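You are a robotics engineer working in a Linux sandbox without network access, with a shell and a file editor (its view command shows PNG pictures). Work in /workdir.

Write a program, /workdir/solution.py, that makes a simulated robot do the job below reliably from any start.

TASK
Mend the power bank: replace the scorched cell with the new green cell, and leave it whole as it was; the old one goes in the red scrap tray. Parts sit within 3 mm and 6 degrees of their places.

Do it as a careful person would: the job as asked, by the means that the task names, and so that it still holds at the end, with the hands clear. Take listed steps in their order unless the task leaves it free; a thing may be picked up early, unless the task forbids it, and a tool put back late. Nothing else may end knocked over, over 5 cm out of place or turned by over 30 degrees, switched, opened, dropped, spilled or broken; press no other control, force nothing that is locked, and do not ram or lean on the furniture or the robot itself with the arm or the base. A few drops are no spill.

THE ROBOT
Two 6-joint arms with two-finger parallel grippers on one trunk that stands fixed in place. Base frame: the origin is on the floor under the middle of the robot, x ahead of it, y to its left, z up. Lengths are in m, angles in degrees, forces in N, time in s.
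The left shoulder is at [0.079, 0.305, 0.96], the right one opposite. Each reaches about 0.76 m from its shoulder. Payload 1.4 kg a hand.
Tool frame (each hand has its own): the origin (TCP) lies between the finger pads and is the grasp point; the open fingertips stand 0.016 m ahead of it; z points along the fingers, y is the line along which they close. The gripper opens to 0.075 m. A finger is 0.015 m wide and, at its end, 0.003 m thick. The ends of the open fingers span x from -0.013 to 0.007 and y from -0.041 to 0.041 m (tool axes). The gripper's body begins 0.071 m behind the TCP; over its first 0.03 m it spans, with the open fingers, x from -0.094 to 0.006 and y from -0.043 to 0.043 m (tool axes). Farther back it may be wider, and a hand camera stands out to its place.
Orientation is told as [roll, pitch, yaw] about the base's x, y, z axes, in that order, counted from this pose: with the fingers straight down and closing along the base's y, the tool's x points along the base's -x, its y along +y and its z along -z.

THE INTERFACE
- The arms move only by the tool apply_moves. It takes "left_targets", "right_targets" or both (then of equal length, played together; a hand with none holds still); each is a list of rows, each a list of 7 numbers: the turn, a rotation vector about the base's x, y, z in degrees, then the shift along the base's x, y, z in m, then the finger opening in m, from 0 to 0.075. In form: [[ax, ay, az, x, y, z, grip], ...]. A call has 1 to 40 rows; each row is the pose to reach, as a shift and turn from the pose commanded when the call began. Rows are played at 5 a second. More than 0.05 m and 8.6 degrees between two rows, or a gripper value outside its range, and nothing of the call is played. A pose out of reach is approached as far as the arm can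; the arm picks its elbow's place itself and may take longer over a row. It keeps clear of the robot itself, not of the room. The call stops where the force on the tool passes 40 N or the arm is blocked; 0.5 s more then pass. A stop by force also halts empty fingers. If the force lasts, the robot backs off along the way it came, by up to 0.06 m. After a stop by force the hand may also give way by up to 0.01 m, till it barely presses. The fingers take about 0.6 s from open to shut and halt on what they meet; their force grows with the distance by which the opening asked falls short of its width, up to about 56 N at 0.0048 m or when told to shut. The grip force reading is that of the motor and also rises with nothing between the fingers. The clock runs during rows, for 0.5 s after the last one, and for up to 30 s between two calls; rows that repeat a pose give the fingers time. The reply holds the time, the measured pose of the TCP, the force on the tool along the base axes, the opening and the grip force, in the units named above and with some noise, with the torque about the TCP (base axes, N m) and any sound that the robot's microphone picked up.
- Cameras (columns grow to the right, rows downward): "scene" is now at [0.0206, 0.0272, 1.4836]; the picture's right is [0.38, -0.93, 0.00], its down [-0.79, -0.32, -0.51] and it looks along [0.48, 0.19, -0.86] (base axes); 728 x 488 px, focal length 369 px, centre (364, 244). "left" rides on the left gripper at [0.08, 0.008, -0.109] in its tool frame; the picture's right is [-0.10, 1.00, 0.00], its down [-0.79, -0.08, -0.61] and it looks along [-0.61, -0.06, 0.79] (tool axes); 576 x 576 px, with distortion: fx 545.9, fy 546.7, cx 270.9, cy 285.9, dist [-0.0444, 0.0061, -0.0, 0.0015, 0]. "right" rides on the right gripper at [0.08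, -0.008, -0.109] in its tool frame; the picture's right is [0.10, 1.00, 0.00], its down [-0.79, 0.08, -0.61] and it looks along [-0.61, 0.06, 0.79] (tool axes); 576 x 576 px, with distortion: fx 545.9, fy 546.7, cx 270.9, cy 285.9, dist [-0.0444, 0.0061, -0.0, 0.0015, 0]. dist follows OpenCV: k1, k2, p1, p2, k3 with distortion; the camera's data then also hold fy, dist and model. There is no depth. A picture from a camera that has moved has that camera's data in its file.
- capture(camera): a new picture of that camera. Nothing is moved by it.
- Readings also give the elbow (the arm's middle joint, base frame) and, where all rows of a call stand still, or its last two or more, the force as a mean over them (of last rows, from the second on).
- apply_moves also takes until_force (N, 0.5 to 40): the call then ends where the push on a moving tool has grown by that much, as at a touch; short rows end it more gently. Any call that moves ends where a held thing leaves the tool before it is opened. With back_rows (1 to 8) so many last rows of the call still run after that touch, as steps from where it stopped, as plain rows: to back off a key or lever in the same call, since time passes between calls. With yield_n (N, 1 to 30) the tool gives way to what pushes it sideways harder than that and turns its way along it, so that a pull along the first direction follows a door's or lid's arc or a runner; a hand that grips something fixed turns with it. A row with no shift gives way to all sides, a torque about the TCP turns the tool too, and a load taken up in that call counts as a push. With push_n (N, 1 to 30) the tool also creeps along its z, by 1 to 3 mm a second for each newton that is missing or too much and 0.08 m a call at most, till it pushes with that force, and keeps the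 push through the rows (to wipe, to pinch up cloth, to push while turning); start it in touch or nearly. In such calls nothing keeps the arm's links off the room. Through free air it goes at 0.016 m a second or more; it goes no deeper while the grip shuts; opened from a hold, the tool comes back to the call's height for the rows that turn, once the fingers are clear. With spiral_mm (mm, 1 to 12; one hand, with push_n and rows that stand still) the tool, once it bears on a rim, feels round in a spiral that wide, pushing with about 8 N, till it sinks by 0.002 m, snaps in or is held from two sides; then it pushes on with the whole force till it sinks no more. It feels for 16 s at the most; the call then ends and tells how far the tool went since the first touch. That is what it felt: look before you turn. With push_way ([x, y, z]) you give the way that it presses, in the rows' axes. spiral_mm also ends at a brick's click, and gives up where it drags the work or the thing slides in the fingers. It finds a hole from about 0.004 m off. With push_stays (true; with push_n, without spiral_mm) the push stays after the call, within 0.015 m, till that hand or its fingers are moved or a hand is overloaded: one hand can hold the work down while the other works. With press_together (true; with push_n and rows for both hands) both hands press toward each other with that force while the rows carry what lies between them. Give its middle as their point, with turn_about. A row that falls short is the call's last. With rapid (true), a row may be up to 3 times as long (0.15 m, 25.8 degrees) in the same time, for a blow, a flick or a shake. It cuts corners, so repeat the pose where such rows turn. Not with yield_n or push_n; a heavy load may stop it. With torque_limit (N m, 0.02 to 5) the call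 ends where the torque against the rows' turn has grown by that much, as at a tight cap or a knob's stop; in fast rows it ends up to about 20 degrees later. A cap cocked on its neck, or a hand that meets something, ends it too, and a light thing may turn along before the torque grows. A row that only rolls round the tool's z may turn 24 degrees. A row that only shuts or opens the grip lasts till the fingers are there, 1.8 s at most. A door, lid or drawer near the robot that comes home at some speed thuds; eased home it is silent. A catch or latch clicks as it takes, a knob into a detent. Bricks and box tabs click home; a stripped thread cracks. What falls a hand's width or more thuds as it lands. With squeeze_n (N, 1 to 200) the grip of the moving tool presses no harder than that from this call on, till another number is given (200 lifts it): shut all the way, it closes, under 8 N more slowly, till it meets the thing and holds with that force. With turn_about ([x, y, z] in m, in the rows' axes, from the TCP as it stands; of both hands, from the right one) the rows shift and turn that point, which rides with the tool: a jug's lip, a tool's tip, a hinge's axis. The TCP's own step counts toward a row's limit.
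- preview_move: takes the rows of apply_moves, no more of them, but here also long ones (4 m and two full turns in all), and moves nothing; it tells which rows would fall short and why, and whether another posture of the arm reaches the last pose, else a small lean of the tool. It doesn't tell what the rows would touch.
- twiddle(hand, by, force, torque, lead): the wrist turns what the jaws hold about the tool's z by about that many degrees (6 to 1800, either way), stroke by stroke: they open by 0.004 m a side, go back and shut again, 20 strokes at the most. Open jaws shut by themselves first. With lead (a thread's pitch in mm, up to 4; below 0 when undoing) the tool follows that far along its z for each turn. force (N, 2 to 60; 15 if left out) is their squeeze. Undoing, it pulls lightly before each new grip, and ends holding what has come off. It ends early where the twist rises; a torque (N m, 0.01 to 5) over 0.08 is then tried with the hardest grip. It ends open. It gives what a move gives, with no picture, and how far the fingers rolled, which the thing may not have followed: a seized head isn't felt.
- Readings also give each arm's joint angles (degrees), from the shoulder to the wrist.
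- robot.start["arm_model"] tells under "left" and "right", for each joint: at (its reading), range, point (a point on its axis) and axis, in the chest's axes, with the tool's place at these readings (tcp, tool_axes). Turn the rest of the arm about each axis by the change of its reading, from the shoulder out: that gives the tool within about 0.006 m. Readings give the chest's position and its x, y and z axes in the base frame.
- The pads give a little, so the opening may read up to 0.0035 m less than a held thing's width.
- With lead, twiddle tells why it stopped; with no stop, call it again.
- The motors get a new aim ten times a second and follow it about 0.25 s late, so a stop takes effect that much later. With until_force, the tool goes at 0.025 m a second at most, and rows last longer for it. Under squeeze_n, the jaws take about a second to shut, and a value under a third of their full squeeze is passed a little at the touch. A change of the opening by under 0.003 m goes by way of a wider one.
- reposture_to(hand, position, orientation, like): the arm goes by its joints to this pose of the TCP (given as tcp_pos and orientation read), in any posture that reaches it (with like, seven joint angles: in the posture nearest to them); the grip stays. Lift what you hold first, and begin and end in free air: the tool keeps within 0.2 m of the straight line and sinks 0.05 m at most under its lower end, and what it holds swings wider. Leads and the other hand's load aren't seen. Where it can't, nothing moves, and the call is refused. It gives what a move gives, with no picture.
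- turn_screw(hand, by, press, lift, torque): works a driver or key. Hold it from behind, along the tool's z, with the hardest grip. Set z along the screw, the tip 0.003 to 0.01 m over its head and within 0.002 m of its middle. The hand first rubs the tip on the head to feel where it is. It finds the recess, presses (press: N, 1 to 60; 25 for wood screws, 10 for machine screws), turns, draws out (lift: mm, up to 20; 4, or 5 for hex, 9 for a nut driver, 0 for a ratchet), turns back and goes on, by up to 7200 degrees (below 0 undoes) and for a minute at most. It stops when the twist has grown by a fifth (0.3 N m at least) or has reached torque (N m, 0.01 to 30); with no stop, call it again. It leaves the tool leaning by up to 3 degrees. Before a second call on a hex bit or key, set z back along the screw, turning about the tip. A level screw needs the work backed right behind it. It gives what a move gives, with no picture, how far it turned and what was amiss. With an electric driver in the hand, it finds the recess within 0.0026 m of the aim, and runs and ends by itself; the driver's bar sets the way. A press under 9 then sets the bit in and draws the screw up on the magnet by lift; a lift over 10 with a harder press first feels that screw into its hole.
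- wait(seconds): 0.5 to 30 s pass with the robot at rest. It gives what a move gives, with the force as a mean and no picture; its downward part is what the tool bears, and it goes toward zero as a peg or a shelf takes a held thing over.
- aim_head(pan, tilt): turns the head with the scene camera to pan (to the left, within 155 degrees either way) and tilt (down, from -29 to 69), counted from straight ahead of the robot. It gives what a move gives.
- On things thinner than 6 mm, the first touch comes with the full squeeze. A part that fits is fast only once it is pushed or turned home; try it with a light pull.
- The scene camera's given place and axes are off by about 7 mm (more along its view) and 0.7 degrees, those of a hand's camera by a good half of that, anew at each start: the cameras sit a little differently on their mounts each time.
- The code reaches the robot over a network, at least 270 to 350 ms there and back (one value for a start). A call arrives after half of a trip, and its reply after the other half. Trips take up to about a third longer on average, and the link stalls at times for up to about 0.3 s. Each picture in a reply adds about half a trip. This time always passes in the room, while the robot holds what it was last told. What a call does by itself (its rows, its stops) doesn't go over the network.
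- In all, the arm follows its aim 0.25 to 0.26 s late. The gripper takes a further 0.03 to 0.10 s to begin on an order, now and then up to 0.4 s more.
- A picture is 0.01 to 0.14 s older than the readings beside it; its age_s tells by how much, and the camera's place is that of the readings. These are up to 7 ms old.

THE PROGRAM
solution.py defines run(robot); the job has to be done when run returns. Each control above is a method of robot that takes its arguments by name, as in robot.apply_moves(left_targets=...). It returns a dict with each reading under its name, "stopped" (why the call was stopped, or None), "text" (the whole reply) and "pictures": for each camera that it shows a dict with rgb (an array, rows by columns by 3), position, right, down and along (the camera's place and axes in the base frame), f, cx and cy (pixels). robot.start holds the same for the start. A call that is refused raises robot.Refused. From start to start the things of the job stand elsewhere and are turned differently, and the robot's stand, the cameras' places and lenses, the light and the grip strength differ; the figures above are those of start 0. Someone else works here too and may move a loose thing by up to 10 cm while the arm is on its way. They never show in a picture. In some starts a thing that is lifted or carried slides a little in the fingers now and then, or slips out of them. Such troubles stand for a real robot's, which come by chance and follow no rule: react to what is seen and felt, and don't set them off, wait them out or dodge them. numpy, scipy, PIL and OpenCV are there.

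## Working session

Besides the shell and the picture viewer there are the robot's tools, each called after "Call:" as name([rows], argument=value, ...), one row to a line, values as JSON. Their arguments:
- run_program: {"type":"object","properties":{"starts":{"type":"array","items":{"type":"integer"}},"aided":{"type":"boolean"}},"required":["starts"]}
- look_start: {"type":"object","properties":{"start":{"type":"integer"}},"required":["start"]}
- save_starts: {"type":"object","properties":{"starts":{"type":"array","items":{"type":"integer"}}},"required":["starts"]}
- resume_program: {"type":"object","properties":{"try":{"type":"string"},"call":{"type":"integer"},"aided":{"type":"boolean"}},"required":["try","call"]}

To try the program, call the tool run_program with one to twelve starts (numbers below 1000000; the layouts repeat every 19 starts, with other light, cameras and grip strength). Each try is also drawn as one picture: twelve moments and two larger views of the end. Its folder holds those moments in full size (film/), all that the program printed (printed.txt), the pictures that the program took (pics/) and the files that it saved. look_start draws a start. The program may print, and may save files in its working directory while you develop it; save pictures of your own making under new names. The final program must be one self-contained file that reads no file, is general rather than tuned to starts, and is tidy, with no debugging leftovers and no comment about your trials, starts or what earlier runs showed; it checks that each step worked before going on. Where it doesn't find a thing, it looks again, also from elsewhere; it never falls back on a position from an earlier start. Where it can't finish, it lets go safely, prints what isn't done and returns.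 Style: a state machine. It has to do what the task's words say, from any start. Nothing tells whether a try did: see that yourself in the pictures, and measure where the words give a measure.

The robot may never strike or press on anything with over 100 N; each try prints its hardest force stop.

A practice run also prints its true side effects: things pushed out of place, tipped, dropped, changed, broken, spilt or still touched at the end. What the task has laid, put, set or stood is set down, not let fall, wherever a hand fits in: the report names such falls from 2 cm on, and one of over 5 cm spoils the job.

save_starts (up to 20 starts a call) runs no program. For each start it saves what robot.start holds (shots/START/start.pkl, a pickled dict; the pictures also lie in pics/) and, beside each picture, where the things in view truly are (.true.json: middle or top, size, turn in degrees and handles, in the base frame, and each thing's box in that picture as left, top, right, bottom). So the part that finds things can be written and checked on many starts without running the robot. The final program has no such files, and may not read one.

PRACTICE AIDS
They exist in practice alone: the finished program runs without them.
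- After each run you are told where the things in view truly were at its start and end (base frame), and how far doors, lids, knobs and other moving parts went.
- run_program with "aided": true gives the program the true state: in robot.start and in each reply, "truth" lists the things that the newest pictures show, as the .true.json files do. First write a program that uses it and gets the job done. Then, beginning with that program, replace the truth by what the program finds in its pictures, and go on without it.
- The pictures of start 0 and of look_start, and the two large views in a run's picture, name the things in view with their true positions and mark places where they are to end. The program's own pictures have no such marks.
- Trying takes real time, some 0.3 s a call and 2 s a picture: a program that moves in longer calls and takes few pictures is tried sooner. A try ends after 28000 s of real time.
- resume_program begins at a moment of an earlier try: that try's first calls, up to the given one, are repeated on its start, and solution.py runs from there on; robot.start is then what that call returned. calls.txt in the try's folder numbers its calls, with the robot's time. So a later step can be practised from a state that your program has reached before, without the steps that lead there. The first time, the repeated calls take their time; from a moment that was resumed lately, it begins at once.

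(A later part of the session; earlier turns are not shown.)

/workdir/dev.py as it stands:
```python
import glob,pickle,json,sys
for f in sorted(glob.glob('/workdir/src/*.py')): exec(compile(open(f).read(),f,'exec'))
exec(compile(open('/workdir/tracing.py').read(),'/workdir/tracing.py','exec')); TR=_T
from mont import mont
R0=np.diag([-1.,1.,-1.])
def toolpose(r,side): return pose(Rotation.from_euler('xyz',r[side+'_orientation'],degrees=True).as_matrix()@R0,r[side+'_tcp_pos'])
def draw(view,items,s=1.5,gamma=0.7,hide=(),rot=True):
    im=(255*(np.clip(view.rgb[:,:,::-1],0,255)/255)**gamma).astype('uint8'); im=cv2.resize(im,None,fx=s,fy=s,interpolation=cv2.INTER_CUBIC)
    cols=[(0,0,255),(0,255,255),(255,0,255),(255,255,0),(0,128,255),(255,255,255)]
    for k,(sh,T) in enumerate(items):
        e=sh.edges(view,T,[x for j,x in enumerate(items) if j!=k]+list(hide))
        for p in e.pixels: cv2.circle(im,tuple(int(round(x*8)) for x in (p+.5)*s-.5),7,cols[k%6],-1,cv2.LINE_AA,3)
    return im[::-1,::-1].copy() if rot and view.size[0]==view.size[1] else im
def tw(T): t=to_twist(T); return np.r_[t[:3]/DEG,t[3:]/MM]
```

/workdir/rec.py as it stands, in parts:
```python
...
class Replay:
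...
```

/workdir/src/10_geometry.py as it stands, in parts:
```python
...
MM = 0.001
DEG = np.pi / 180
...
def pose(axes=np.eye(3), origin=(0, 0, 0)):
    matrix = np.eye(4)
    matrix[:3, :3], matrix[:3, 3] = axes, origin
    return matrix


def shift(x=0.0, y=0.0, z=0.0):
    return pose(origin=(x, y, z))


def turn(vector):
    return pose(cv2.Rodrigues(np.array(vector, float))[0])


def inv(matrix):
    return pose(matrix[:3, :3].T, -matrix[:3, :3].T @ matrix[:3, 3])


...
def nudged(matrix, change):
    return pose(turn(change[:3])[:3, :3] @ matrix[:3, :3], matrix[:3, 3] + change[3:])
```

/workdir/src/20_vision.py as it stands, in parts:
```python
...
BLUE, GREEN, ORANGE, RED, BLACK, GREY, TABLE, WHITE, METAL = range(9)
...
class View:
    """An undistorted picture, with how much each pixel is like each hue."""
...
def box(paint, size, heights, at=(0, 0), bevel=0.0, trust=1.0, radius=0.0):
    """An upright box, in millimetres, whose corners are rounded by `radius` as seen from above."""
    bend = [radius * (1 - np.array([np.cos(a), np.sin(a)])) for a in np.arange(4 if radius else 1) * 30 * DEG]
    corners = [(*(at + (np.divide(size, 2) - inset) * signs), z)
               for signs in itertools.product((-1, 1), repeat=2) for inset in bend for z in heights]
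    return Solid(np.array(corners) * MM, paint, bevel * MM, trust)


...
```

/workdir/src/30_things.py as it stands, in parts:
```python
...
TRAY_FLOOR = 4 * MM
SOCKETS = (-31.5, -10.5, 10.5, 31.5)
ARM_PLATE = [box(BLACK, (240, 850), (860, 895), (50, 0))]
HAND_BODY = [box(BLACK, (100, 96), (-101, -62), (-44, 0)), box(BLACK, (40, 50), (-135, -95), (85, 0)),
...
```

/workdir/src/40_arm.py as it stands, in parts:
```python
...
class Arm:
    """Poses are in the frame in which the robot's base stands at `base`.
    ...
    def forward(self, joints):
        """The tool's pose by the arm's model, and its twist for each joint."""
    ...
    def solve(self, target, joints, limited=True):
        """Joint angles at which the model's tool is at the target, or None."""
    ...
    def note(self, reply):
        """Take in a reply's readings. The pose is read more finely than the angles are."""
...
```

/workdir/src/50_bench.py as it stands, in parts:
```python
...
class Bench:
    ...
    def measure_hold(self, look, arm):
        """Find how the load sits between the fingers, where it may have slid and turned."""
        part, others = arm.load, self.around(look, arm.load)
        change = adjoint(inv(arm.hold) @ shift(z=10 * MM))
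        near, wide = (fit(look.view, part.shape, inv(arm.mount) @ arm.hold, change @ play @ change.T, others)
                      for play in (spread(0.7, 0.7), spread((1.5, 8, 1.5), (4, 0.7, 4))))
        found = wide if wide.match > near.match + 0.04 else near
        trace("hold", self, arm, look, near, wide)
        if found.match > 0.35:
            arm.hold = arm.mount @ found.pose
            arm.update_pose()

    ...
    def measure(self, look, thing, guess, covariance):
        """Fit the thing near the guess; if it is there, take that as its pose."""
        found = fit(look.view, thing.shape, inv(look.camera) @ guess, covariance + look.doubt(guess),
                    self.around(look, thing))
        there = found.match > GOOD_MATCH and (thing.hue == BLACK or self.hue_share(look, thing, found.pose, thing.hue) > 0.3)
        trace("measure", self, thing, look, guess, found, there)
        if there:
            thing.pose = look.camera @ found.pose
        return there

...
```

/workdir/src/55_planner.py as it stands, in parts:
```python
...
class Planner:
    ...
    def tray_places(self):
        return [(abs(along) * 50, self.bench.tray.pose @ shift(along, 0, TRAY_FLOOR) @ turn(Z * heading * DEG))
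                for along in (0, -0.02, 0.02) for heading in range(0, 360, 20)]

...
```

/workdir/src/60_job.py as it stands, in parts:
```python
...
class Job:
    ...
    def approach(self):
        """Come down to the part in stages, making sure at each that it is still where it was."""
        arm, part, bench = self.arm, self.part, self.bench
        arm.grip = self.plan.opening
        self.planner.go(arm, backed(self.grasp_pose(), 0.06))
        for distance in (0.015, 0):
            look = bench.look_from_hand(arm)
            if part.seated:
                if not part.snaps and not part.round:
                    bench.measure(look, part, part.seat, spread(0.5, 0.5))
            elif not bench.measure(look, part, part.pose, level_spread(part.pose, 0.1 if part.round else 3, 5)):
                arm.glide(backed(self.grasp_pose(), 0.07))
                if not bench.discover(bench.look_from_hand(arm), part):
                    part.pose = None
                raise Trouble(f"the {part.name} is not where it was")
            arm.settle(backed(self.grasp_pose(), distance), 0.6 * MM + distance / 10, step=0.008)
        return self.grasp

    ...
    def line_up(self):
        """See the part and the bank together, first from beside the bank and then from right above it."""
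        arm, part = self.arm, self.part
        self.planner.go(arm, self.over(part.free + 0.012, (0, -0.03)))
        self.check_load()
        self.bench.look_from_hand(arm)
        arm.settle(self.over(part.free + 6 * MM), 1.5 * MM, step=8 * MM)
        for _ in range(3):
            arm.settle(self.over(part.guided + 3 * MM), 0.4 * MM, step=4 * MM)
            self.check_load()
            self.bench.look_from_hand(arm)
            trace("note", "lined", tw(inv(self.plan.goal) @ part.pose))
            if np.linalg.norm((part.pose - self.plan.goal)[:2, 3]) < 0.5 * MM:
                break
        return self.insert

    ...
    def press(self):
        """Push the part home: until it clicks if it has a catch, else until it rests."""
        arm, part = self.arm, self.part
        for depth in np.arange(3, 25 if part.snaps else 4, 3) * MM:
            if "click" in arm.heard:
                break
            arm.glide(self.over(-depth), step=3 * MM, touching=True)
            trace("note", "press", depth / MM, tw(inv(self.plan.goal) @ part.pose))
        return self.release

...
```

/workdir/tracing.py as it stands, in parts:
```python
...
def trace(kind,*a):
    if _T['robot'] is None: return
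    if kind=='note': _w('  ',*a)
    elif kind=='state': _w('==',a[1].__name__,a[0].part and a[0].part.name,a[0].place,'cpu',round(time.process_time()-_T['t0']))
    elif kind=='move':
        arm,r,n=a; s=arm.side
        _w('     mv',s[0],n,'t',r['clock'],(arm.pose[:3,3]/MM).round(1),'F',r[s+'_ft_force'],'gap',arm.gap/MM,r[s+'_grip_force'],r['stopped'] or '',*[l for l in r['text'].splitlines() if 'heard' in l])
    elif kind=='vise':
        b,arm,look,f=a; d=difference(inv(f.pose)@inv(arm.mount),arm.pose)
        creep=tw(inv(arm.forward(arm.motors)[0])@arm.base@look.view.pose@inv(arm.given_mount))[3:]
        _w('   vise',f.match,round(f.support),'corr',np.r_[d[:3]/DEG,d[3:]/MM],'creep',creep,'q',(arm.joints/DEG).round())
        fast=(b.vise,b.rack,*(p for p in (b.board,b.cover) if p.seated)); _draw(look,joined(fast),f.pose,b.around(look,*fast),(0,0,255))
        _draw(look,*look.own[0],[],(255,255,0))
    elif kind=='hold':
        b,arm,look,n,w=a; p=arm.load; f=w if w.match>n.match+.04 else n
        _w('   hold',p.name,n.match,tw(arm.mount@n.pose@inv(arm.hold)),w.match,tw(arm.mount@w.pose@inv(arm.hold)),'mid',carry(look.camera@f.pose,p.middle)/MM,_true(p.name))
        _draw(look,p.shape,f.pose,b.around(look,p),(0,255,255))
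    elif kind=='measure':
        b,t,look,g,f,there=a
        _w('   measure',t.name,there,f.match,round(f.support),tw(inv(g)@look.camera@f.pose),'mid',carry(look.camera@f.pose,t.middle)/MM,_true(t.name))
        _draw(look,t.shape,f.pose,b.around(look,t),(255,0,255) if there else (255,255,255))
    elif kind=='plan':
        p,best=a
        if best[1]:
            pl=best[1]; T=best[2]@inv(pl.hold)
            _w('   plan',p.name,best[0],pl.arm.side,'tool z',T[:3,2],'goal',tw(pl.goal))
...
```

```bash
cd /workdir && cat > lg.sh <<'E'
#!/bin/bash
# lg.sh run from to [exclude-regex]
awk -v a=$2 -v b=$3 '$1>=a && $1<=b' runs/$1/log.txt | grep -Ev "${4:-travel|mount}" | sed 's/creep.*//; s/  */ /g; s/\[ /[/g' | cut -c1-210
E
chmod +x lg.sh; ./lg.sh 009_start0 82 400 "travel|mount| mv |next_step|== (grasp|lift|release|verify|set_down|press|insert|approach|carry)"; grep heard runs/009_start0/log.txt
```

```text
 82 vise 0.76 295 corr [0.18 -0.1 -0.03 -0.51 0.17 -0.19] 
 82 green shares [0.84 0.86 0.1 0.82]
 82 == search scorched cell in the scrap tray cpu 18
 85 head vise 0.75 68.49
 85 measure scrap tray True 0.9 29 [-0.07 -0.02 -0.27 0.35 0.48 -0.27] mid [-201.39 -78.68 11.73] TRUE [-200.11 -79.9 12. ] yaw 0.0 tilt 0
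 85 == choose scorched cell in the scrap tray cpu 18
 85 plan scorched cell 3.91 left tool z [0.26 0. -0.97] goal [-0.06 -0.03 -20.27 -201.38 -78.68 3.73]
 87 vise 0.77 306 corr [0.1 -0.05 0.01 0.09 -0.11 -0.23] 
 90 vise 0.8 325 corr [0.01 0.02 0.01 0.21 -0.24 -0.11] 
 101 hold scorched cell 0.71 [-0.14 -0.72 0.15 -0.3 0.07 0.85] 0.75 [-0.3 0.69 0.21 -2.84 -0.28 4.53] mid [14.71 0.25 146.14] TRUE [12.02 -0.71 149. ] yaw 0.0 tilt 0
 101 vise 0.73 112 corr [0.07 -0.11 -0.01 0.39 -0.19 -0.78] 
 103 hold scorched cell 0.56 [0.16 -0.04 -0.08 0.4 -0.16 -0.36] 0.61 [0.19 -2.55 -0.14 4.95 0.34 -6.12] mid [-204.52 -75.83 83.41] TRUE [-202.23 -77.78 81. ] yaw -20.0 tilt 2
 103 vise 0.66 203 corr [-0.38 -0.17 -0.23 0.24 0.8 -1. ] 
 103 measure scrap tray True 0.82 83 [0.16 -0.12 -0.06 3.78 -0.56 -3.21] mid [-197.64 -79.29 8.53] TRUE [-200.11 -79.9 12. ] yaw 0.0 tilt 0
 105 down 0.0 5.64
 109 vise 0.67 201 corr [-0.01 -0.16 -0.11 0.86 0.1 -0.93] 
 109 measure scorched cell True 0.55 37 [0.57 0.4 0.03 -0.16 -0.48 -1.38] mid [-197.23 -80.54 37.79] TRUE [-195.87 -82.73 37. ] yaw -20.0 tilt 0
 109 verify [0.04 0.28 0.32 0.66 -1.07 4.66]
 109 == choose new cell in the power bank cpu 22
 109 plan new cell 3.67 left tool z [0.26 0. -0.97] goal [0. 0. 0. 10.5 0. 20.6]
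 111 vise 0.82 98 corr [0.29 -0.02 -0.09 -0.07 0.6 -0.93] 
 111 measure new cell True 0.72 71 [0.01 -0.2 -0.01 0.39 1.78 -0.78] mid [88.13 -101.51 31.84] TRUE [86.97 -102.53 33. ] yaw -62.0 tilt 0
 113 vise 0.79 57 corr [0.05 -0.11 -0.06 -0.54 0.69 -0.37] 
 113 measure new cell True 0.66 76 [-0.12 -0. -0. 0.5 -0.15 -0.27] mid [88.64 -101.58 31.58] TRUE [86.97 -102.53 33. ] yaw -62.0 tilt 0
 117 hold new cell 0.66 [0.2 -0.22 -0.05 0.23 -0.03 0.38] 0.66 [0.2 -0.15 -0.08 0.08 -0.05 0.59] mid [87.43 -102.83 45.57] TRUE [85.56 -103.94 47. ] yaw -62.0 tilt 1
 117 vise 0.77 39 corr [0.04 -0. -0.12 -0.52 0.44 -0.14] 
 117 == line_up new cell in the power bank cpu 26
 119 hold new cell 0.71 [-0.14 -0.07 0.13 -0.34 0. 0.6 ] 0.73 [-0.1 0.49 0.4 -1.35 -0.08 2. ] mid [10.4 -29.46 140.83] TRUE [8.49 -29.7 143. ] yaw -62.0 tilt 1
 119 vise 0.85 174 corr [0.12 0.03 -0.03 -0.04 0.13 -0.64] 
 129 hold new cell 0.66 [-0.36 -0.17 0.12 -0.08 0.01 0.08] 0.66 [-0.37 -0.58 0.14 -0.33 -0.05 0.46] mid [10.94 0.03 81.77] TRUE [9.19 -0.71 84. ] yaw -62.0 tilt 0
 129 vise 0.79 230 corr [0.04 -0.03 0.04 0.08 -0.21 -0.21] 
 129 lined [0.38 -0.28 -0.04 0.62 0.17 28.52]
 138 hold new cell 0.66 [0.11 -0.25 0.02 -0.17 -0.03 0.22] 0.65 [0.29 -4.54 -0.05 0.87 0.04 -1.33] mid [11.03 0.25 79.34] TRUE [8.49 0. 82. ] yaw -62.0 tilt 1
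 138 vise 0.81 246 corr [-0.05 -0.06 0.08 0.13 0.1 -0.12] 
 138 lined [-0.03 -0.45 0.27 0.83 0.26 26.13]
 147 hold new cell 0.66 [-0.37 0. 0.09 0.12 -0.02 -0.1 ] 0.66 [-0.43 0.14 0.11 0.33 -0. -0.39] mid [11.04 0.03 81.87] TRUE [8.49 0. 84. ] yaw -62.0 tilt 1
 147 vise 0.78 231 corr [0.06 -0.06 0.03 -0.03 -0.03 -0.15] 
 147 lined [0.25 0.05 0.19 0.5 0.18 28.64]
 148 insert 20.6 [0.18 -0.34 -0.17 0.68 0.83 22.03]
 149 insert 13.73 [0.08 -0.54 -0.11 1.26 0.51 21.77]
 150 wiggle 1 [0.65 -0.45 0.41 0.22 2.13 21.49]
 151 wiggle 1.8 [0.75 -0.65 0.31 0.63 2.18 21.54]
 152 wiggle 2.6 [0.27 -0.65 0.07 1.8 1.3 15.11]
 153 insert 6.87 [0.39 -0.54 -0.37 2.1 0.98 8.91]
 154 insert 0.0 [0.27 -0.45 0.01 2.19 0.51 1.8 ]
 155 press 3.0 [0.37 -0.55 0.02 2.55 0.9 -0.26]
 159 vise 0.77 304 corr [0.07 0.01 0.02 -0.16 0.32 -0.25] 
 159 measure new cell True 0.75 49 [0.11 -0.5 -0.16 -0.6 -0.49 -0.18] mid [12.21 -0.15 51.48] TRUE [10.61 -0.71 53. ] yaw -62.0 tilt 0
 159 verify [0.48 -1.26 0.13 2.43 0.12 -1.71]
 159 == choose contact bridge in the power bank cpu 29
 159 plan contact bridge 2.35 left tool z [0.26 -0.01 -0.96] goal [0. 0. 0. 0. 0. 85.7]
 161 vise 0.0 0 corr [0. 0. -0. 0. -0. 0.] 
 161 measure contact bridge True 0.66 142 [-0.03 0.39 0.07 -1.47 1.98 -1.58] mid [171.59 -178.5 5.81] TRUE [171.83 -178.9 4. ] yaw 0.0 tilt 0
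 163 vise 0.0 0 corr [-0. -0. 0. 0. -0. 0.] 
 163 measure contact bridge True 0.58 147 [-0.08 -0.14 0.12 0.76 0.25 -0.52] mid [172.33 -178.25 5.29] TRUE [171.83 -178.9 4. ] yaw 0.0 tilt 0
 173 hold contact bridge 0.66 [0.13 -0.29 -0. -0.48 -0.11 0.23] 0.66 [0.4 -0.37 -0.07 -0.53 -0.07 0.36] mid [171.81 -178.14 17.91] TRUE [171.12 -178.19 17. ] yaw 0.0 tilt 0
 173 vise 0.0 0 corr [0. 0. -0. 0. -0. 0.] 
 173 == line_up contact bridge in the power bank cpu 31
 175 hold contact bridge 0.83 [0.02 0.38 0.18 0.27 0.12 -0.77] 0.82 [-0.08 0.46 0.22 0.34 0.12 -0.95] mid [-0.11 -30.44 116.57] TRUE [-0.71 -30.41 117. ] yaw 0.0 tilt 1
 175 vise 0.82 230 corr [-0.03 0.11 -0.23 -0.43 0.01 0.37] 
 186 hold contact bridge 0.87 [-0. -0.04 -0.03 -0.01 -0.01 0.06] 0.87 [0.01 -0.05 -0.04 -0.01 -0.01 0.06] mid [-0.57 -0.01 109.59] TRUE [-1.41 0. 110. ] yaw 0.0 tilt 0
 186 vise 0.82 184 corr [0.08 -0. -0.02 0.08 0.1 0.09] 
 186 lined [0.19 -0.07 -0.33 -0.55 0.04 19.35]
 195 hold contact bridge 0.87 [0.03 -0.02 -0.01 -0. 0. 0.03] 0.87 [0.04 -0.02 -0.01 0. 0.01 0.02] mid [0.44 0.44 109.89] TRUE [0. 0. 111.] yaw 0.0 tilt 0
 195 vise 0.78 189 corr [0.05 -0.01 -0. 0.03 -0.32 0.15] 
 195 lined [0.15 -0.2 0.02 0.46 0.4 19.65]
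 204 hold contact bridge 0.87 [0.02 0. -0.01 0. -0. 0.02] 0.87 [0.04 0. -0.01 0. 0. 0.01] mid [-0.86 0.19 110.1 ] TRUE [-1.41 0. 110. ] yaw 0.0 tilt 0
 204 vise 0.79 184 corr [0.06 -0.02 0.06 0.19 -0.03 -0.23] 
 204 lined [-0.06 0.2 0.04 -0.85 0.19 19.83]
 205 insert 12.5 [-0.05 0.1 -0.04 -0.31 0.35 12.97]
 206 insert 6.25 [-0.04 -0.1 -0.23 0.32 0.29 7.71]
 207 insert 0.0 [0.06 -0.1 -0.28 0.88 -0.58 1.44]
 208 press 3.0 [0.04 -0.01 0.02 0.99 -0.16 -0.48]
 212 vise 0.72 201 corr [0.09 0.06 0.06 -0. -0.15 -0.24] 
 212 measure contact bridge True 0.95 199 [-0.35 -0. 0.04 0.02 0.02 0.36] mid [0.94 -0.18 90.33] TRUE [0. 0. 90.] yaw 0.0 tilt 0
 212 verify [-0.31 -0.01 0.06 0.94 -0.21 0.08]
 212 == choose charging board in the power bank cpu 34
 212 plan charging board 2.36 left tool z [0.26 0.02 -0.97] goal [0. 0. 0. 0. 0. 94.7]
 214 vise 0.57 47 corr [-0.06 -0.22 -0. 0.14 -0.33 -0.3 ] 
 214 measure charging board True 0.87 209 [-0.13 0.05 0.03 0.19 -0.45 -0.12] mid [-161.43 77.15 9.05] TRUE [-161.93 75.66 8. ] yaw 0.0 tilt 0
 216 vise 0.43 17 corr [-0.02 -0.04 -0.07 -0.04 -0.42 -0.01] 
 216 measure charging board True 0.81 239 [-0.08 -0.1 0.01 -0.2 0.07 -0.41] mid [-161.65 77.24 8.65] TRUE [-161.93 75.66 8. ] yaw 0.0 tilt 0
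 221 hold charging board 0.73 [-0.45 0.17 0.11 0.29 0.17 -0.42] 0.74 [-0.49 0.43 0.13 1.13 0.27 -1.56] mid [-161.76 75.14 25.36] TRUE [-161.22 73.54 25. ] yaw 0.0 tilt 1
 221 vise 0.62 40 corr [0.02 -0.01 -0.18 0.82 -0.27 0.21] 
 221 == line_up charging board in the power bank cpu 36
 223 hold charging board 0.73 [-0.13 0.27 0.08 0.8 0.06 -1.07] 0.73 [-0.16 0.33 0.09 0.92 0.08 -1.27] mid [-2.13 -30.02 124.26] TRUE [-0. -31.11 124. ] yaw 0.0 tilt 1
 223 vise 0.83 191 corr [0.02 -0. -0.17 0.39 -0.7 0.45] 
 229 hold charging board 0.7 [-0.31 -0.25 0.12 -0.8 -0.09 1.08] 0.7 [-0.39 -0.35 0.15 -0.93 -0.11 1.32] mid [0.9 -0.32 112.9 ] TRUE [0.71 -0.71 114. ] yaw 0.0 tilt 1
 229 vise 0.71 151 corr [0.07 0. -0.04 -0.16 -0.1 -0.09] 
 229 lined [0.21 -0.12 -0.08 0.9 -0.29 9.61]
 233 hold charging board 0.69 [0.43 -0.24 -0.22 -0.25 -0.08 0.5 ] 0.7 [0.5 -0.27 -0.24 -0.29 -0.07 0.57] mid [0.52 -0.12 113.66] TRUE [0. 0. 115.] yaw 0.0 tilt 2
 233 vise 0.79 158 corr [0.09 0.01 0.01 -0.18 0.37 0.21] 
 233 lined [-0.54 -0.36 0.08 0.56 -0.11 10.41]
 242 hold charging board 0.73 [-0.14 0.31 0.1 0.54 0.12 -0.86] 0.73 [-0. 0.58 0.06 1.2 0.2 -1.84] mid [-1.87 -0.53 114.55] TRUE [-1.41 -1.41 115. ] yaw 0.0 tilt 1
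 242 vise 0.69 144 corr [0.05 -0.07 0.02 0.02 -0.42 0.08] 
 242 lined [-0.09 0.54 -0.11 -1.94 -0.6 11.29]
 243 insert 3.5 [0.01 -0.06 -0.11 0.88 -0.78 7.21]
 244 wiggle 1 [0. -0.07 0.02 0.78 -0.84 3.23]
 245 insert 0.0 [0.1 -0.07 0.13 -0.05 -0.12 0.06]
 246 press 3.0 [0.2 -0.07 0.24 -0.16 0.05 -0.03]
 247 press 6.0 [0.2 -0.07 0.21 -0.17 0.05 -0.23]
 248 press 9.0 [0.2 -0.07 0.17 -0.19 0.06 -0.23]
 249 press 12.0 [0.2 0.03 0.24 -0.26 0.27 -0.65]
 250 press 15.0 [0.29 0.03 0.32 -0.38 0.44 -0.55]
 251 press 18.0 [0.3 -0.07 0.14 -0.25 0.3 -0.63]
 252 press 21.0 [0.39 -0.07 0.23 -0.37 0.48 -0.72]
 253 press 24.0 [0.49 -0.37 0.18 -0.1 0.15 -0.75]
 257 vise 0.75 182 corr [0.14 0.03 0.1 0.01 0.02 -0.4 ] 
 257 measure charging board True 0.81 230 [1.07 0.31 0.05 1.19 -0.18 -0.47] mid [0.79 -0.23 102.97] TRUE [0. 0. 104.] yaw 0.0 tilt 0
 257 verify [1.66 -0.06 0.35 0.8 0.02 -0.3 ]
 257 == choose cover in the power bank cpu 40
 257 plan cover 0.59 left tool z [0.27 -0.01 -0.96] goal [0. 0. 0. 0. 0. 38.]
 259 vise 0.8 49 corr [0.09 -0.06 0.12 -0.03 -0.43 -0.23] 
 259 measure cover True 0.71 119 [0.47 0.65 -0.59 -3.31 1.41 1.59] mid [-51.26 -175.21 39.89] TRUE [-50.91 -176.78 39. ] yaw 0.0 tilt 0
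 261 vise 0.85 10 corr [-0.06 0.08 0.09 -0.28 0.21 -0.35] 
 261 measure cover True 0.7 141 [0.15 0.27 -0.01 -0.19 0.3 -0.01] mid [-51.27 -175.01 39.88] TRUE [-50.91 -176.78 39. ] yaw 0.0 tilt 0
 268 hold cover 0.68 [0.01 -0.01 -0.07 -0.25 0.17 0.39] 0.68 [0.02 -0.01 -0.07 -0.26 0.16 0.41] mid [-50.76 -175.85 57.39] TRUE [-50.91 -176.78 57. ] yaw 0.0 tilt 0
 268 vise 0.83 9 corr [-0.09 0.1 0.1 -0.36 0.16 -0.47] 
 268 == line_up cover in the power bank cpu 41
 270 hold cover 0.76 [0.01 -0.1 0.09 0.12 -0.01 -0.13] 0.76 [0.01 -0.1 0.09 0.13 -0.01 -0.14] mid [-0.62 -29.53 162.68] TRUE [-0. -29.7 163. ] yaw 0.0 tilt 0
 270 vise 0.86 167 corr [0.03 -0.08 -0.17 -0.03 0.25 -0.19] 
 280 hold cover 0.78 [-0.03 -0. -0.01 -0.03 0. 0.04] 0.79 [-0.03 -0. -0.01 -0.04 -0. 0.05] mid [0.05 -0.47 145.85] TRUE [0. -1.41 147. ] yaw 0.0 tilt 0
 280 vise 0.75 25 corr [-0.03 -0.02 -0.03 0.1 -0.16 0.21] 
 280 lined [-0.06 0.04 0.05 0.02 -0.51 68.7 ]
 289 hold cover 0.78 [0.03 -0.01 0. 0. -0.01 0. ] 0.79 [0.03 -0.01 0. 0. -0.01 0. ] mid [0.81 0.91 146.9 ] TRUE [1.41 0. 148. ] yaw 0.0 tilt 0
 289 vise 0.71 23 corr [-0.09 -0.01 -0.01 0.06 -0.33 0.19] 
 289 lined [0.29 -0.18 0.25 0.93 1.11 69.75]
 298 hold cover 0.79 [-0.02 0.01 0. -0.01 -0. -0. ] 0.79 [-0.02 0.01 0. -0.01 -0. -0. ] mid [0.55 -0.21 146.63] TRUE [0.71 -0.71 147. ] yaw 0.0 tilt 0
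 298 vise 0.75 24 corr [-0.02 -0.02 -0.01 0.08 -0.1 0.15] 
 298 lined [-0.07 0.13 0.01 0.46 -0.26 69.48]
 299 insert 62.0 [-0.06 0.12 0.02 0.09 -0.72 60.4 ]
 300 insert 54.25 [0.04 -0.09 0.14 1.07 -0.62 54.56]
 301 insert 46.5 [-0.05 0.1 0.28 0.8 -0.55 45.44]
 302 insert 38.75 [0.15 -0.01 0.26 0.99 0.03 38.49]
 303 insert 31.0 [-0.03 -0.21 0.34 0.65 0.71 29.85]
 304 insert 23.25 [-0.13 -0.12 0.43 0.82 0.72 23.55]
 305 insert 15.5 [-0.21 -0.22 0.16 1.28 0.05 14.9 ]
 306 insert 7.75 [0.09 -0.13 0.03 0.32 -0.68 5.46]
 307 insert 0.0 [0.1 -0.03 -0.12 0.53 -0.04 0.45]
 308 press 3.0 [0.09 -0.03 0.08 0.66 0.09 0.25]
 309 press 6.0 [0.09 -0.03 0.06 -0.02 0.22 -0.74]
 310 press 9.0 [0.09 -0.04 0.08 -0.01 0.22 -0.84]
 311 press 12.0 [0.09 -0.04 0.13 -0.06 0.14 -0.94]
 312 press 15.0 [0.09 -0.04 0.08 -0.19 0.01 -1.13]
 313 press 18.0 [0.19 -0.04 0.1 -0.23 0.34 -1.13]
 314 press 21.0 [0.19 -0.04 0.15 -0.18 0.31 -1.23]
 315 press 24.0 [0.19 -0.04 0.05 0.24 0.16 -1.43]
 319 vise 0.8 80 corr [0.08 0.05 -0. -0.25 0.13 0.01] 
 319 measure cover True 0.88 158 [0.4 -0.26 0.09 0.75 0.3 0.04] mid [0.78 0.06 76.55] TRUE [0. 0. 77.] yaw 0.0 tilt 0
 319 verify [0.58 -0.3 0.2 0.98 0.46 -0.59]
 319 == finish cover in the power bank cpu 45
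 320 == report cover in the power bank cpu 45
  19      mv l 32 t 48.7 [ -6.1  -1.9 195.5] F [0.3, -0.2, -1.1] gap 29.6 31.2  heard: pop
  44      mv l 10 t 94.0 [ -4.3  -0.1 139.4] F [-0.5, 0.6, -0.3] gap 21.1 33.1  heard: pop
 245      mv l 4 t 452.4 [ -4.3  -0.3 112.2] F [0.3, 1.2, -2.1] gap 21.1 33.2  heard: snap
 309      mv l 4 t 555.9 [ -4.5   0.1 104.6] F [-2.3, -0.3, 2.9] gap 29.6 31.0  heard: snap
```

```bash
cd /workdir && python - <<'E'
s=open('src/60_job.py').read()
s=s.replace('"click" in arm.heard','"snap" in arm.heard').replace('0.4 * MM, step=4','0.8 * MM, step=4').replace('< 0.5 * MM:\n                break','< 0.8 * MM:\n                break').replace('0.6 * MM + distance','0.9 * MM + distance')
open('src/60_job.py','w').write(s)
s=open('src/30_things.py').read()
s=s.replace('box(BLACK, (240, 850), (860, 895), (50, 0))','box(BLACK, (240, 834), (870, 895), (47, 0))')
open('src/30_things.py','w').write(s)
s=open('src/55_planner.py').read()
s=s.replace('''        return [(abs(along) * 50, self.bench.tray.pose @ shift(along, 0, TRAY_FLOOR) @ turn(Z * heading * DEG))
                for along in (0, -0.02, 0.02) for heading in range(0, 360, 20)]''','''        tray = self.bench.tray.pose
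        return [(40 * abs(x) + 80 * abs(y), tray @ shift(x, y, TRAY_FLOOR) @ turn(Z * heading * DEG))
                for x in (0, -0.025, 0.025) for y in (0, -0.018, 0.018) for heading in range(0, 360, 20)]''')
open('src/55_planner.py','w').write(s)
s=open('src/50_bench.py').read()
s=s.replace('near.match + 0.04','near.match + 0.1').replace('thing.hue) > 0.3)','thing.hue) > 0.1)')
open('src/50_bench.py','w').write(s)
E
sed -i 's/n.match+.04/n.match+.1/' tracing.py
export OMP_NUM_THREADS=1 OPENBLAS_NUM_THREADS=1; python build.py; python tplan.py 26 | grep -E "plan|l15"
cat > servo.py <<'E'
from dev import *
from rec import *
def seq(path,side):
    r=Replay(path+'/rec.pkl'); a=Arm(r,side); C=a.forward(a.motors)[0]; out=[]; qc=a.motors
    mount=inv(C)@View(r.start['pictures'][side]).pose
    for n,(name,kw,d) in enumerate(r.log):
        if name=='apply_moves' and side+'_targets' in kw and 'refused' not in d:
            rows=np.array(kw[side+'_targets']); qs=[]
            for row in rows: T=nudged(C,np.r_[row[:3]*DEG,row[3:6]]); qc=a.solve(T,qc,False); qs.append(qc)
            C=T; a.note(d)
            out.append(dict(n=n,qs=np.array(qs),q=a.motors,F=np.r_[d[side+'_ft_torque'],d[side+'_ft_force']],J=a.forward(a.motors)[1],gap=a.gap))
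            if d['stopped']: break
        elif name=='capture' and kw['camera']==side:
            p=d['pictures'][side]; P=pose(Rotation.from_matrix(np.column_stack([p['right'],p['down'],p['along']])).as_matrix(),p['position'])
            out[-1]['q2']=a.solve(P@inv(mount),a.motors,False)
    return out
if __name__=='__main__':
    S=seq('runs/009_start0','left')
    for p,s in zip(S,S[1:]):
        if 175<=s['n']<=210 or 245<=s['n']<=254: print(s['n'],len(s['qs']),'dcmd',(s['qs'][-1]-p['qs'][-1])/DEG,'dq',(s['q']-p['q'])/DEG,'e',(s['qs'][-1]-s['q'])/DEG,'creep '+str((s['q2']-s['q'])/DEG) if 'q2' in s else '')
E
python servo.py
```

```text
1400 lines
   0    plan cover 4.65 left tool z [ 0.26  0.   -0.97] goal [   0.    0.    0.   24. -132.    0.]
   0    plan charging board 3.88 left tool z [ 0.26  0.   -0.97] goal [  0.   0.   0. 176.  76.   0.]
   0    plan contact bridge 4.54 left tool z [ 0.26  0.   -0.97] goal [  0.   0.   0. 128. 156.   0.]
   0    plan scorched cell 8.87 left tool z [ 0.09  0.   -1.  ] goal [   0.     -0.01   20.11 -175.54  -61.45    3.87]
   0    plan new cell 3.68 left tool z [ 0.26  0.   -0.97] goal [ 0.   0.   0.  10.5  0.  20.6]
   0    plan contact bridge 2.35 left tool z [ 0.26  0.   -0.97] goal [ 0.   0.   0.   0.   0.  85.7]
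   0    plan charging board 2.35 left tool z [ 0.26  0.   -0.97] goal [ 0.   0.   0.   0.   0.  94.7]
   0    plan cover 1.22 left tool z [ 0.26  0.   -0.97] goal [ 0.  0.  0.  0.  0. 38.]
26 7 cap l15:14/22 l15:10/18 l15:10/18 l5:8/13 l15:24/8 l15:18/10 l15:18/10 l15:22/14 24
176 5 dcmd [-3.38  4.86 -5.91  1.35 -0.91 -2.98] dq [-3.29  3.86 -4.75  0.86 -0.69 -2.73] e [-0.25  0.57 -1.07  0.78 -0.47 -0.36] 
177 2 dcmd [-0.09  0.2  -0.5   0.38 -0.14 -0.1 ] dq [-0.23  0.35 -0.92  0.64 -0.52 -0.14] e [-0.11  0.43 -0.65  0.52 -0.1  -0.32] 
178 2 dcmd [ 0.15  0.25  0.67 -0.87  0.57 -0.02] dq [ 0.1   0.2   0.08 -0.4   0.43  0.03] e [-0.06  0.48 -0.05  0.04  0.04 -0.36] 
179 2 dcmd [ 0.19  0.04  0.23 -0.04 -0.43 -0.06] dq [ 0.11  0.09  0.45 -0.16 -0.26 -0.25] e [ 0.02  0.43 -0.27  0.16 -0.13 -0.18] 
180 2 dcmd [ 0.19 -0.02 -0.4   0.14  0.09  0.43] dq [ 0.08  0.12 -0.08  0.08  0.01  0.06] e [ 0.13  0.29 -0.59  0.22 -0.05  0.19] 
181 2 dcmd [ 0.04 -0.28 -0.17 -0.    0.08  0.17] dq [ 0.1   0.06 -0.44  0.07  0.03  0.15] e [ 0.07 -0.06 -0.32  0.15  0.01  0.21] 
182 2 dcmd [-0.18 -0.32  0.45 -0.08  0.04 -0.05] dq [-0.12 -0.01  0.07  0.09 -0.01 -0.05] e [ 0.01 -0.37  0.06 -0.02  0.06  0.21] 
183 2 dcmd [-0.23 -0.25  0.24 -0.18  0.06  0.02] dq [-0.07 -0.13  0.23 -0.15  0.19  0.33] e [-0.15 -0.49  0.06 -0.04 -0.08 -0.1 ] 
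184 2 dcmd [-0.17 -0.07 -0.04 -0.01 -0.23 -0.6 ] dq [-0.15 -0.22  0.31 -0.19 -0.03 -0.23] e [-0.18 -0.34 -0.28  0.13 -0.28 -0.47] 
185 2 dcmd [-0.02  0.3  -0.49  0.25 -0.18 -0.09] dq [ 0.01 -0.03  0.03 -0.06 -0.07 -0.47] e [-0.2  -0.   -0.8   0.45 -0.39 -0.1 ] creep [-0.   -0.12  0.2   0.    0.   -0.09]
187 2 dcmd [ 0.05  0.35 -0.39  0.41  0.01  0.71] dq [-0.07  0.11 -0.64  0.68 -0.17  0.3 ] e [-0.08  0.24 -0.55  0.17 -0.21  0.31] 
188 2 dcmd [ 0.19  0.14  0.42 -0.53  0.24  0.03] dq [ 0.07 -0.02  0.16 -0.44  0.02  0.11] e [ 0.04  0.4  -0.3   0.08  0.01  0.23] 
189 2 dcmd [ 0.19  0.18  0.08  0.1   0.18 -0.12] dq [0.09 0.37 0.05 0.07 0.06 0.01] e [ 0.14  0.21 -0.26  0.11  0.13  0.1 ] 
190 2 dcmd [ 0.21 -0.48  0.04 -0.02  0.09 -0.1 ] dq [ 0.19 -0.    0.08 -0.19  0.13 -0.09] e [ 0.16 -0.26 -0.3   0.28  0.08  0.08] 
191 2 dcmd [ 0.06 -0.32 -0.07  0.27 -0.1   0.04] dq [ 0.01 -0.11  0.03  0.37 -0.01 -0.04] e [ 0.21 -0.47 -0.4   0.19 -0.01  0.16] 
192 2 dcmd [-0.   -0.17 -0.1  -0.26 -0.08  0.09] dq [-0.09 -0.23 -0.08 -0.18 -0.06 -0.02] e [ 0.3  -0.41 -0.41  0.1  -0.03  0.27] 
193 2 dcmd [-0.09  0.19  0.02 -0.02  0.01  0.12] dq [ 0.01  0.07 -0.09  0.02  0.    0.01] e [ 0.2  -0.29 -0.31  0.07 -0.03  0.38] 
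194 2 dcmd [ 0.02  0.04  0.11 -0.03  0.    0.1 ] dq [ 0.06 -0.09  0.26 -0.33  0.02  0.08] e [ 0.16 -0.17 -0.46  0.36 -0.04  0.4 ] creep [ 0.02 -0.2   0.32 -0.05  0.03 -0.06]
196 2 dcmd [ 0.09  0.17 -0.25  0.44  0.09 -0.03] dq [ 0.03 -0.05 -0.02  0.35 -0.01 -0.01] e [ 0.21  0.06 -0.69  0.45  0.05  0.38] 
197 2 dcmd [ 0.    0.28 -0.16 -0.09  0.04 -0.01] dq [ 0.01  0.02 -0.03  0.01  0.    0.01] e [ 0.2   0.32 -0.81  0.35  0.1   0.35] 
198 2 dcmd [-0.04  0.2  -0.13 -0.07  0.04 -0.03] dq [ 0.02  0.08 -0.22  0.07  0.08  0.04] e [ 0.14  0.44 -0.72  0.2   0.06  0.29] 
199 2 dcmd [-0.09  0.09  0.12 -0.19 -0.07 -0.08] dq [-0.08  0.21 -0.12 -0.03 -0.07  0.01] e [ 0.12  0.33 -0.49  0.04  0.06  0.2 ] 
200 2 dcmd [-0.14 -0.21  0.31 -0.12  0.03 -0.1 ] dq [-0.05 -0.15  0.17 -0.15 -0.   -0.03] e [ 0.04  0.27 -0.35  0.08  0.09  0.13] 
201 2 dcmd [-0.12  0.02  0.06  0.06  0.03 -0.05] dq [-0.11  0.08 -0.06 -0.   -0.02 -0.11] e [ 0.03  0.2  -0.23  0.14  0.14  0.19] 
202 2 dcmd [-0.17 -0.1   0.13  0.06  0.06  0.11] dq [-0.08 -0.04  0.32 -0.2   0.04  0.29] e [-0.05  0.14 -0.42  0.39  0.16  0.01] 
203 2 dcmd [ 0.04 -0.05 -0.32  0.33 -0.   -0.46] dq [-0.04 -0.   -0.36  0.55  0.1  -0.26] e [ 0.02  0.1  -0.38  0.17  0.06 -0.19] creep [-0.   -0.18  0.36 -0.16  0.02 -0.01]
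205 6 dcmd [ 0.13  0.71  1.23 -1.85 -0.12  0.05] dq [ 0.13  0.56  0.77 -1.39 -0.08 -0.06] e [ 0.03  0.24  0.08 -0.28  0.02 -0.08] 
206 6 dcmd [ 0.26  0.51  0.71 -1.21  0.    0.09] dq [ 0.13  0.38  0.68 -1.18 -0.16 -0.15] e [ 0.17  0.37  0.11 -0.32  0.18  0.17] 
207 7 dcmd [ 0.22  0.53  0.67 -1.2   0.    0.3 ] dq [ 0.2   0.43  0.86 -1.37  0.09  0.11] e [ 0.19  0.47 -0.07 -0.15  0.09  0.36] 
208 3 dcmd [-0.27  0.26  0.32 -0.58  0.    0.01] dq [-0.11  0.3  -0.01 -0.26  0.11  0.28] e [ 0.02  0.43  0.26 -0.47 -0.02  0.09] 
209 2 dcmd [ 0.17 -0.14 -0.42  0.48  0.15  0.16] dq [ 0.   -0.04  0.01  0.03  0.    0.  ] e [ 0.19  0.34 -0.17 -0.02  0.13  0.24] 
210 5 dcmd [0. 0. 0. 0. 0. 0.] dq [ 0.04 -0.03  0.08 -0.2   0.01  0.06] e [ 0.15  0.37 -0.25  0.18  0.12  0.18] 
245 4 dcmd [-0.3   0.45  0.34 -0.64  0.   -0.05] dq [-0.22  0.17  0.51 -0.74  0.07 -0.01] e [-0.08  0.42 -0.38  0.18 -0.35  0.13] 
246 3 dcmd [-0.    0.25  0.33 -0.58  0.    0.01] dq [ 0.09 -0.05  0.11 -0.14  0.09  0.1 ] e [-0.16  0.72 -0.16 -0.26 -0.43  0.04] 
247 3 dcmd [ 0.13  0.25  0.33 -0.58  0.   -0.16] dq [-0.03  0.02  0.02 -0.03 -0.   -0.03] e [-0.    0.95  0.15 -0.8  -0.43 -0.09] 
248 4 dcmd [-0.06  0.26  0.32 -0.57  0.    0.  ] dq [-0.04 -0.    0.    0.01 -0.01 -0.04] e [-0.02  1.21  0.46 -1.38 -0.42 -0.04] 
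249 5 dcmd [-0.07  0.26  0.31 -0.57  0.    0.01] dq [ 0.07  0.12 -0.09  0.04  0.08  0.06] e [-0.16  1.35  0.87 -2.   -0.49 -0.09] 
250 6 dcmd [ 0.13  0.27  0.3  -0.57  0.    0.01] dq [ 0.06 -0.07  0.09 -0.1   0.08  0.07] e [-0.09  1.69  1.09 -2.47 -0.57 -0.15] 
251 7 dcmd [ 0.12  0.28  0.29 -0.57 -0.07 -0.09] dq [-0.08 -0.05  0.11 -0.1  -0.09 -0.17] e [ 0.12  2.02  1.27 -2.94 -0.55 -0.06] 
252 8 dcmd [-0.17  0.28  0.29 -0.57  0.    0.  ] dq [ 0.07 -0.05  0.11 -0.14  0.08  0.08] e [-0.12  2.35  1.45 -3.37 -0.64 -0.14] 
253 9 dcmd [ 0.15  0.29  0.28 -0.56  0.    0.  ] dq [-0.07 -0.26  0.45 -0.48 -0.14 -0.03] e [ 0.1   2.9   1.28 -3.45 -0.5  -0.11] 
254 2 dcmd [-0.08 -3.11 -1.42  3.39  0.4   0.48] dq [-0.01 -0.18  0.07  0.02  0.09  0.1 ] e [ 0.03 -0.03 -0.22 -0.08 -0.19  0.27] 
```

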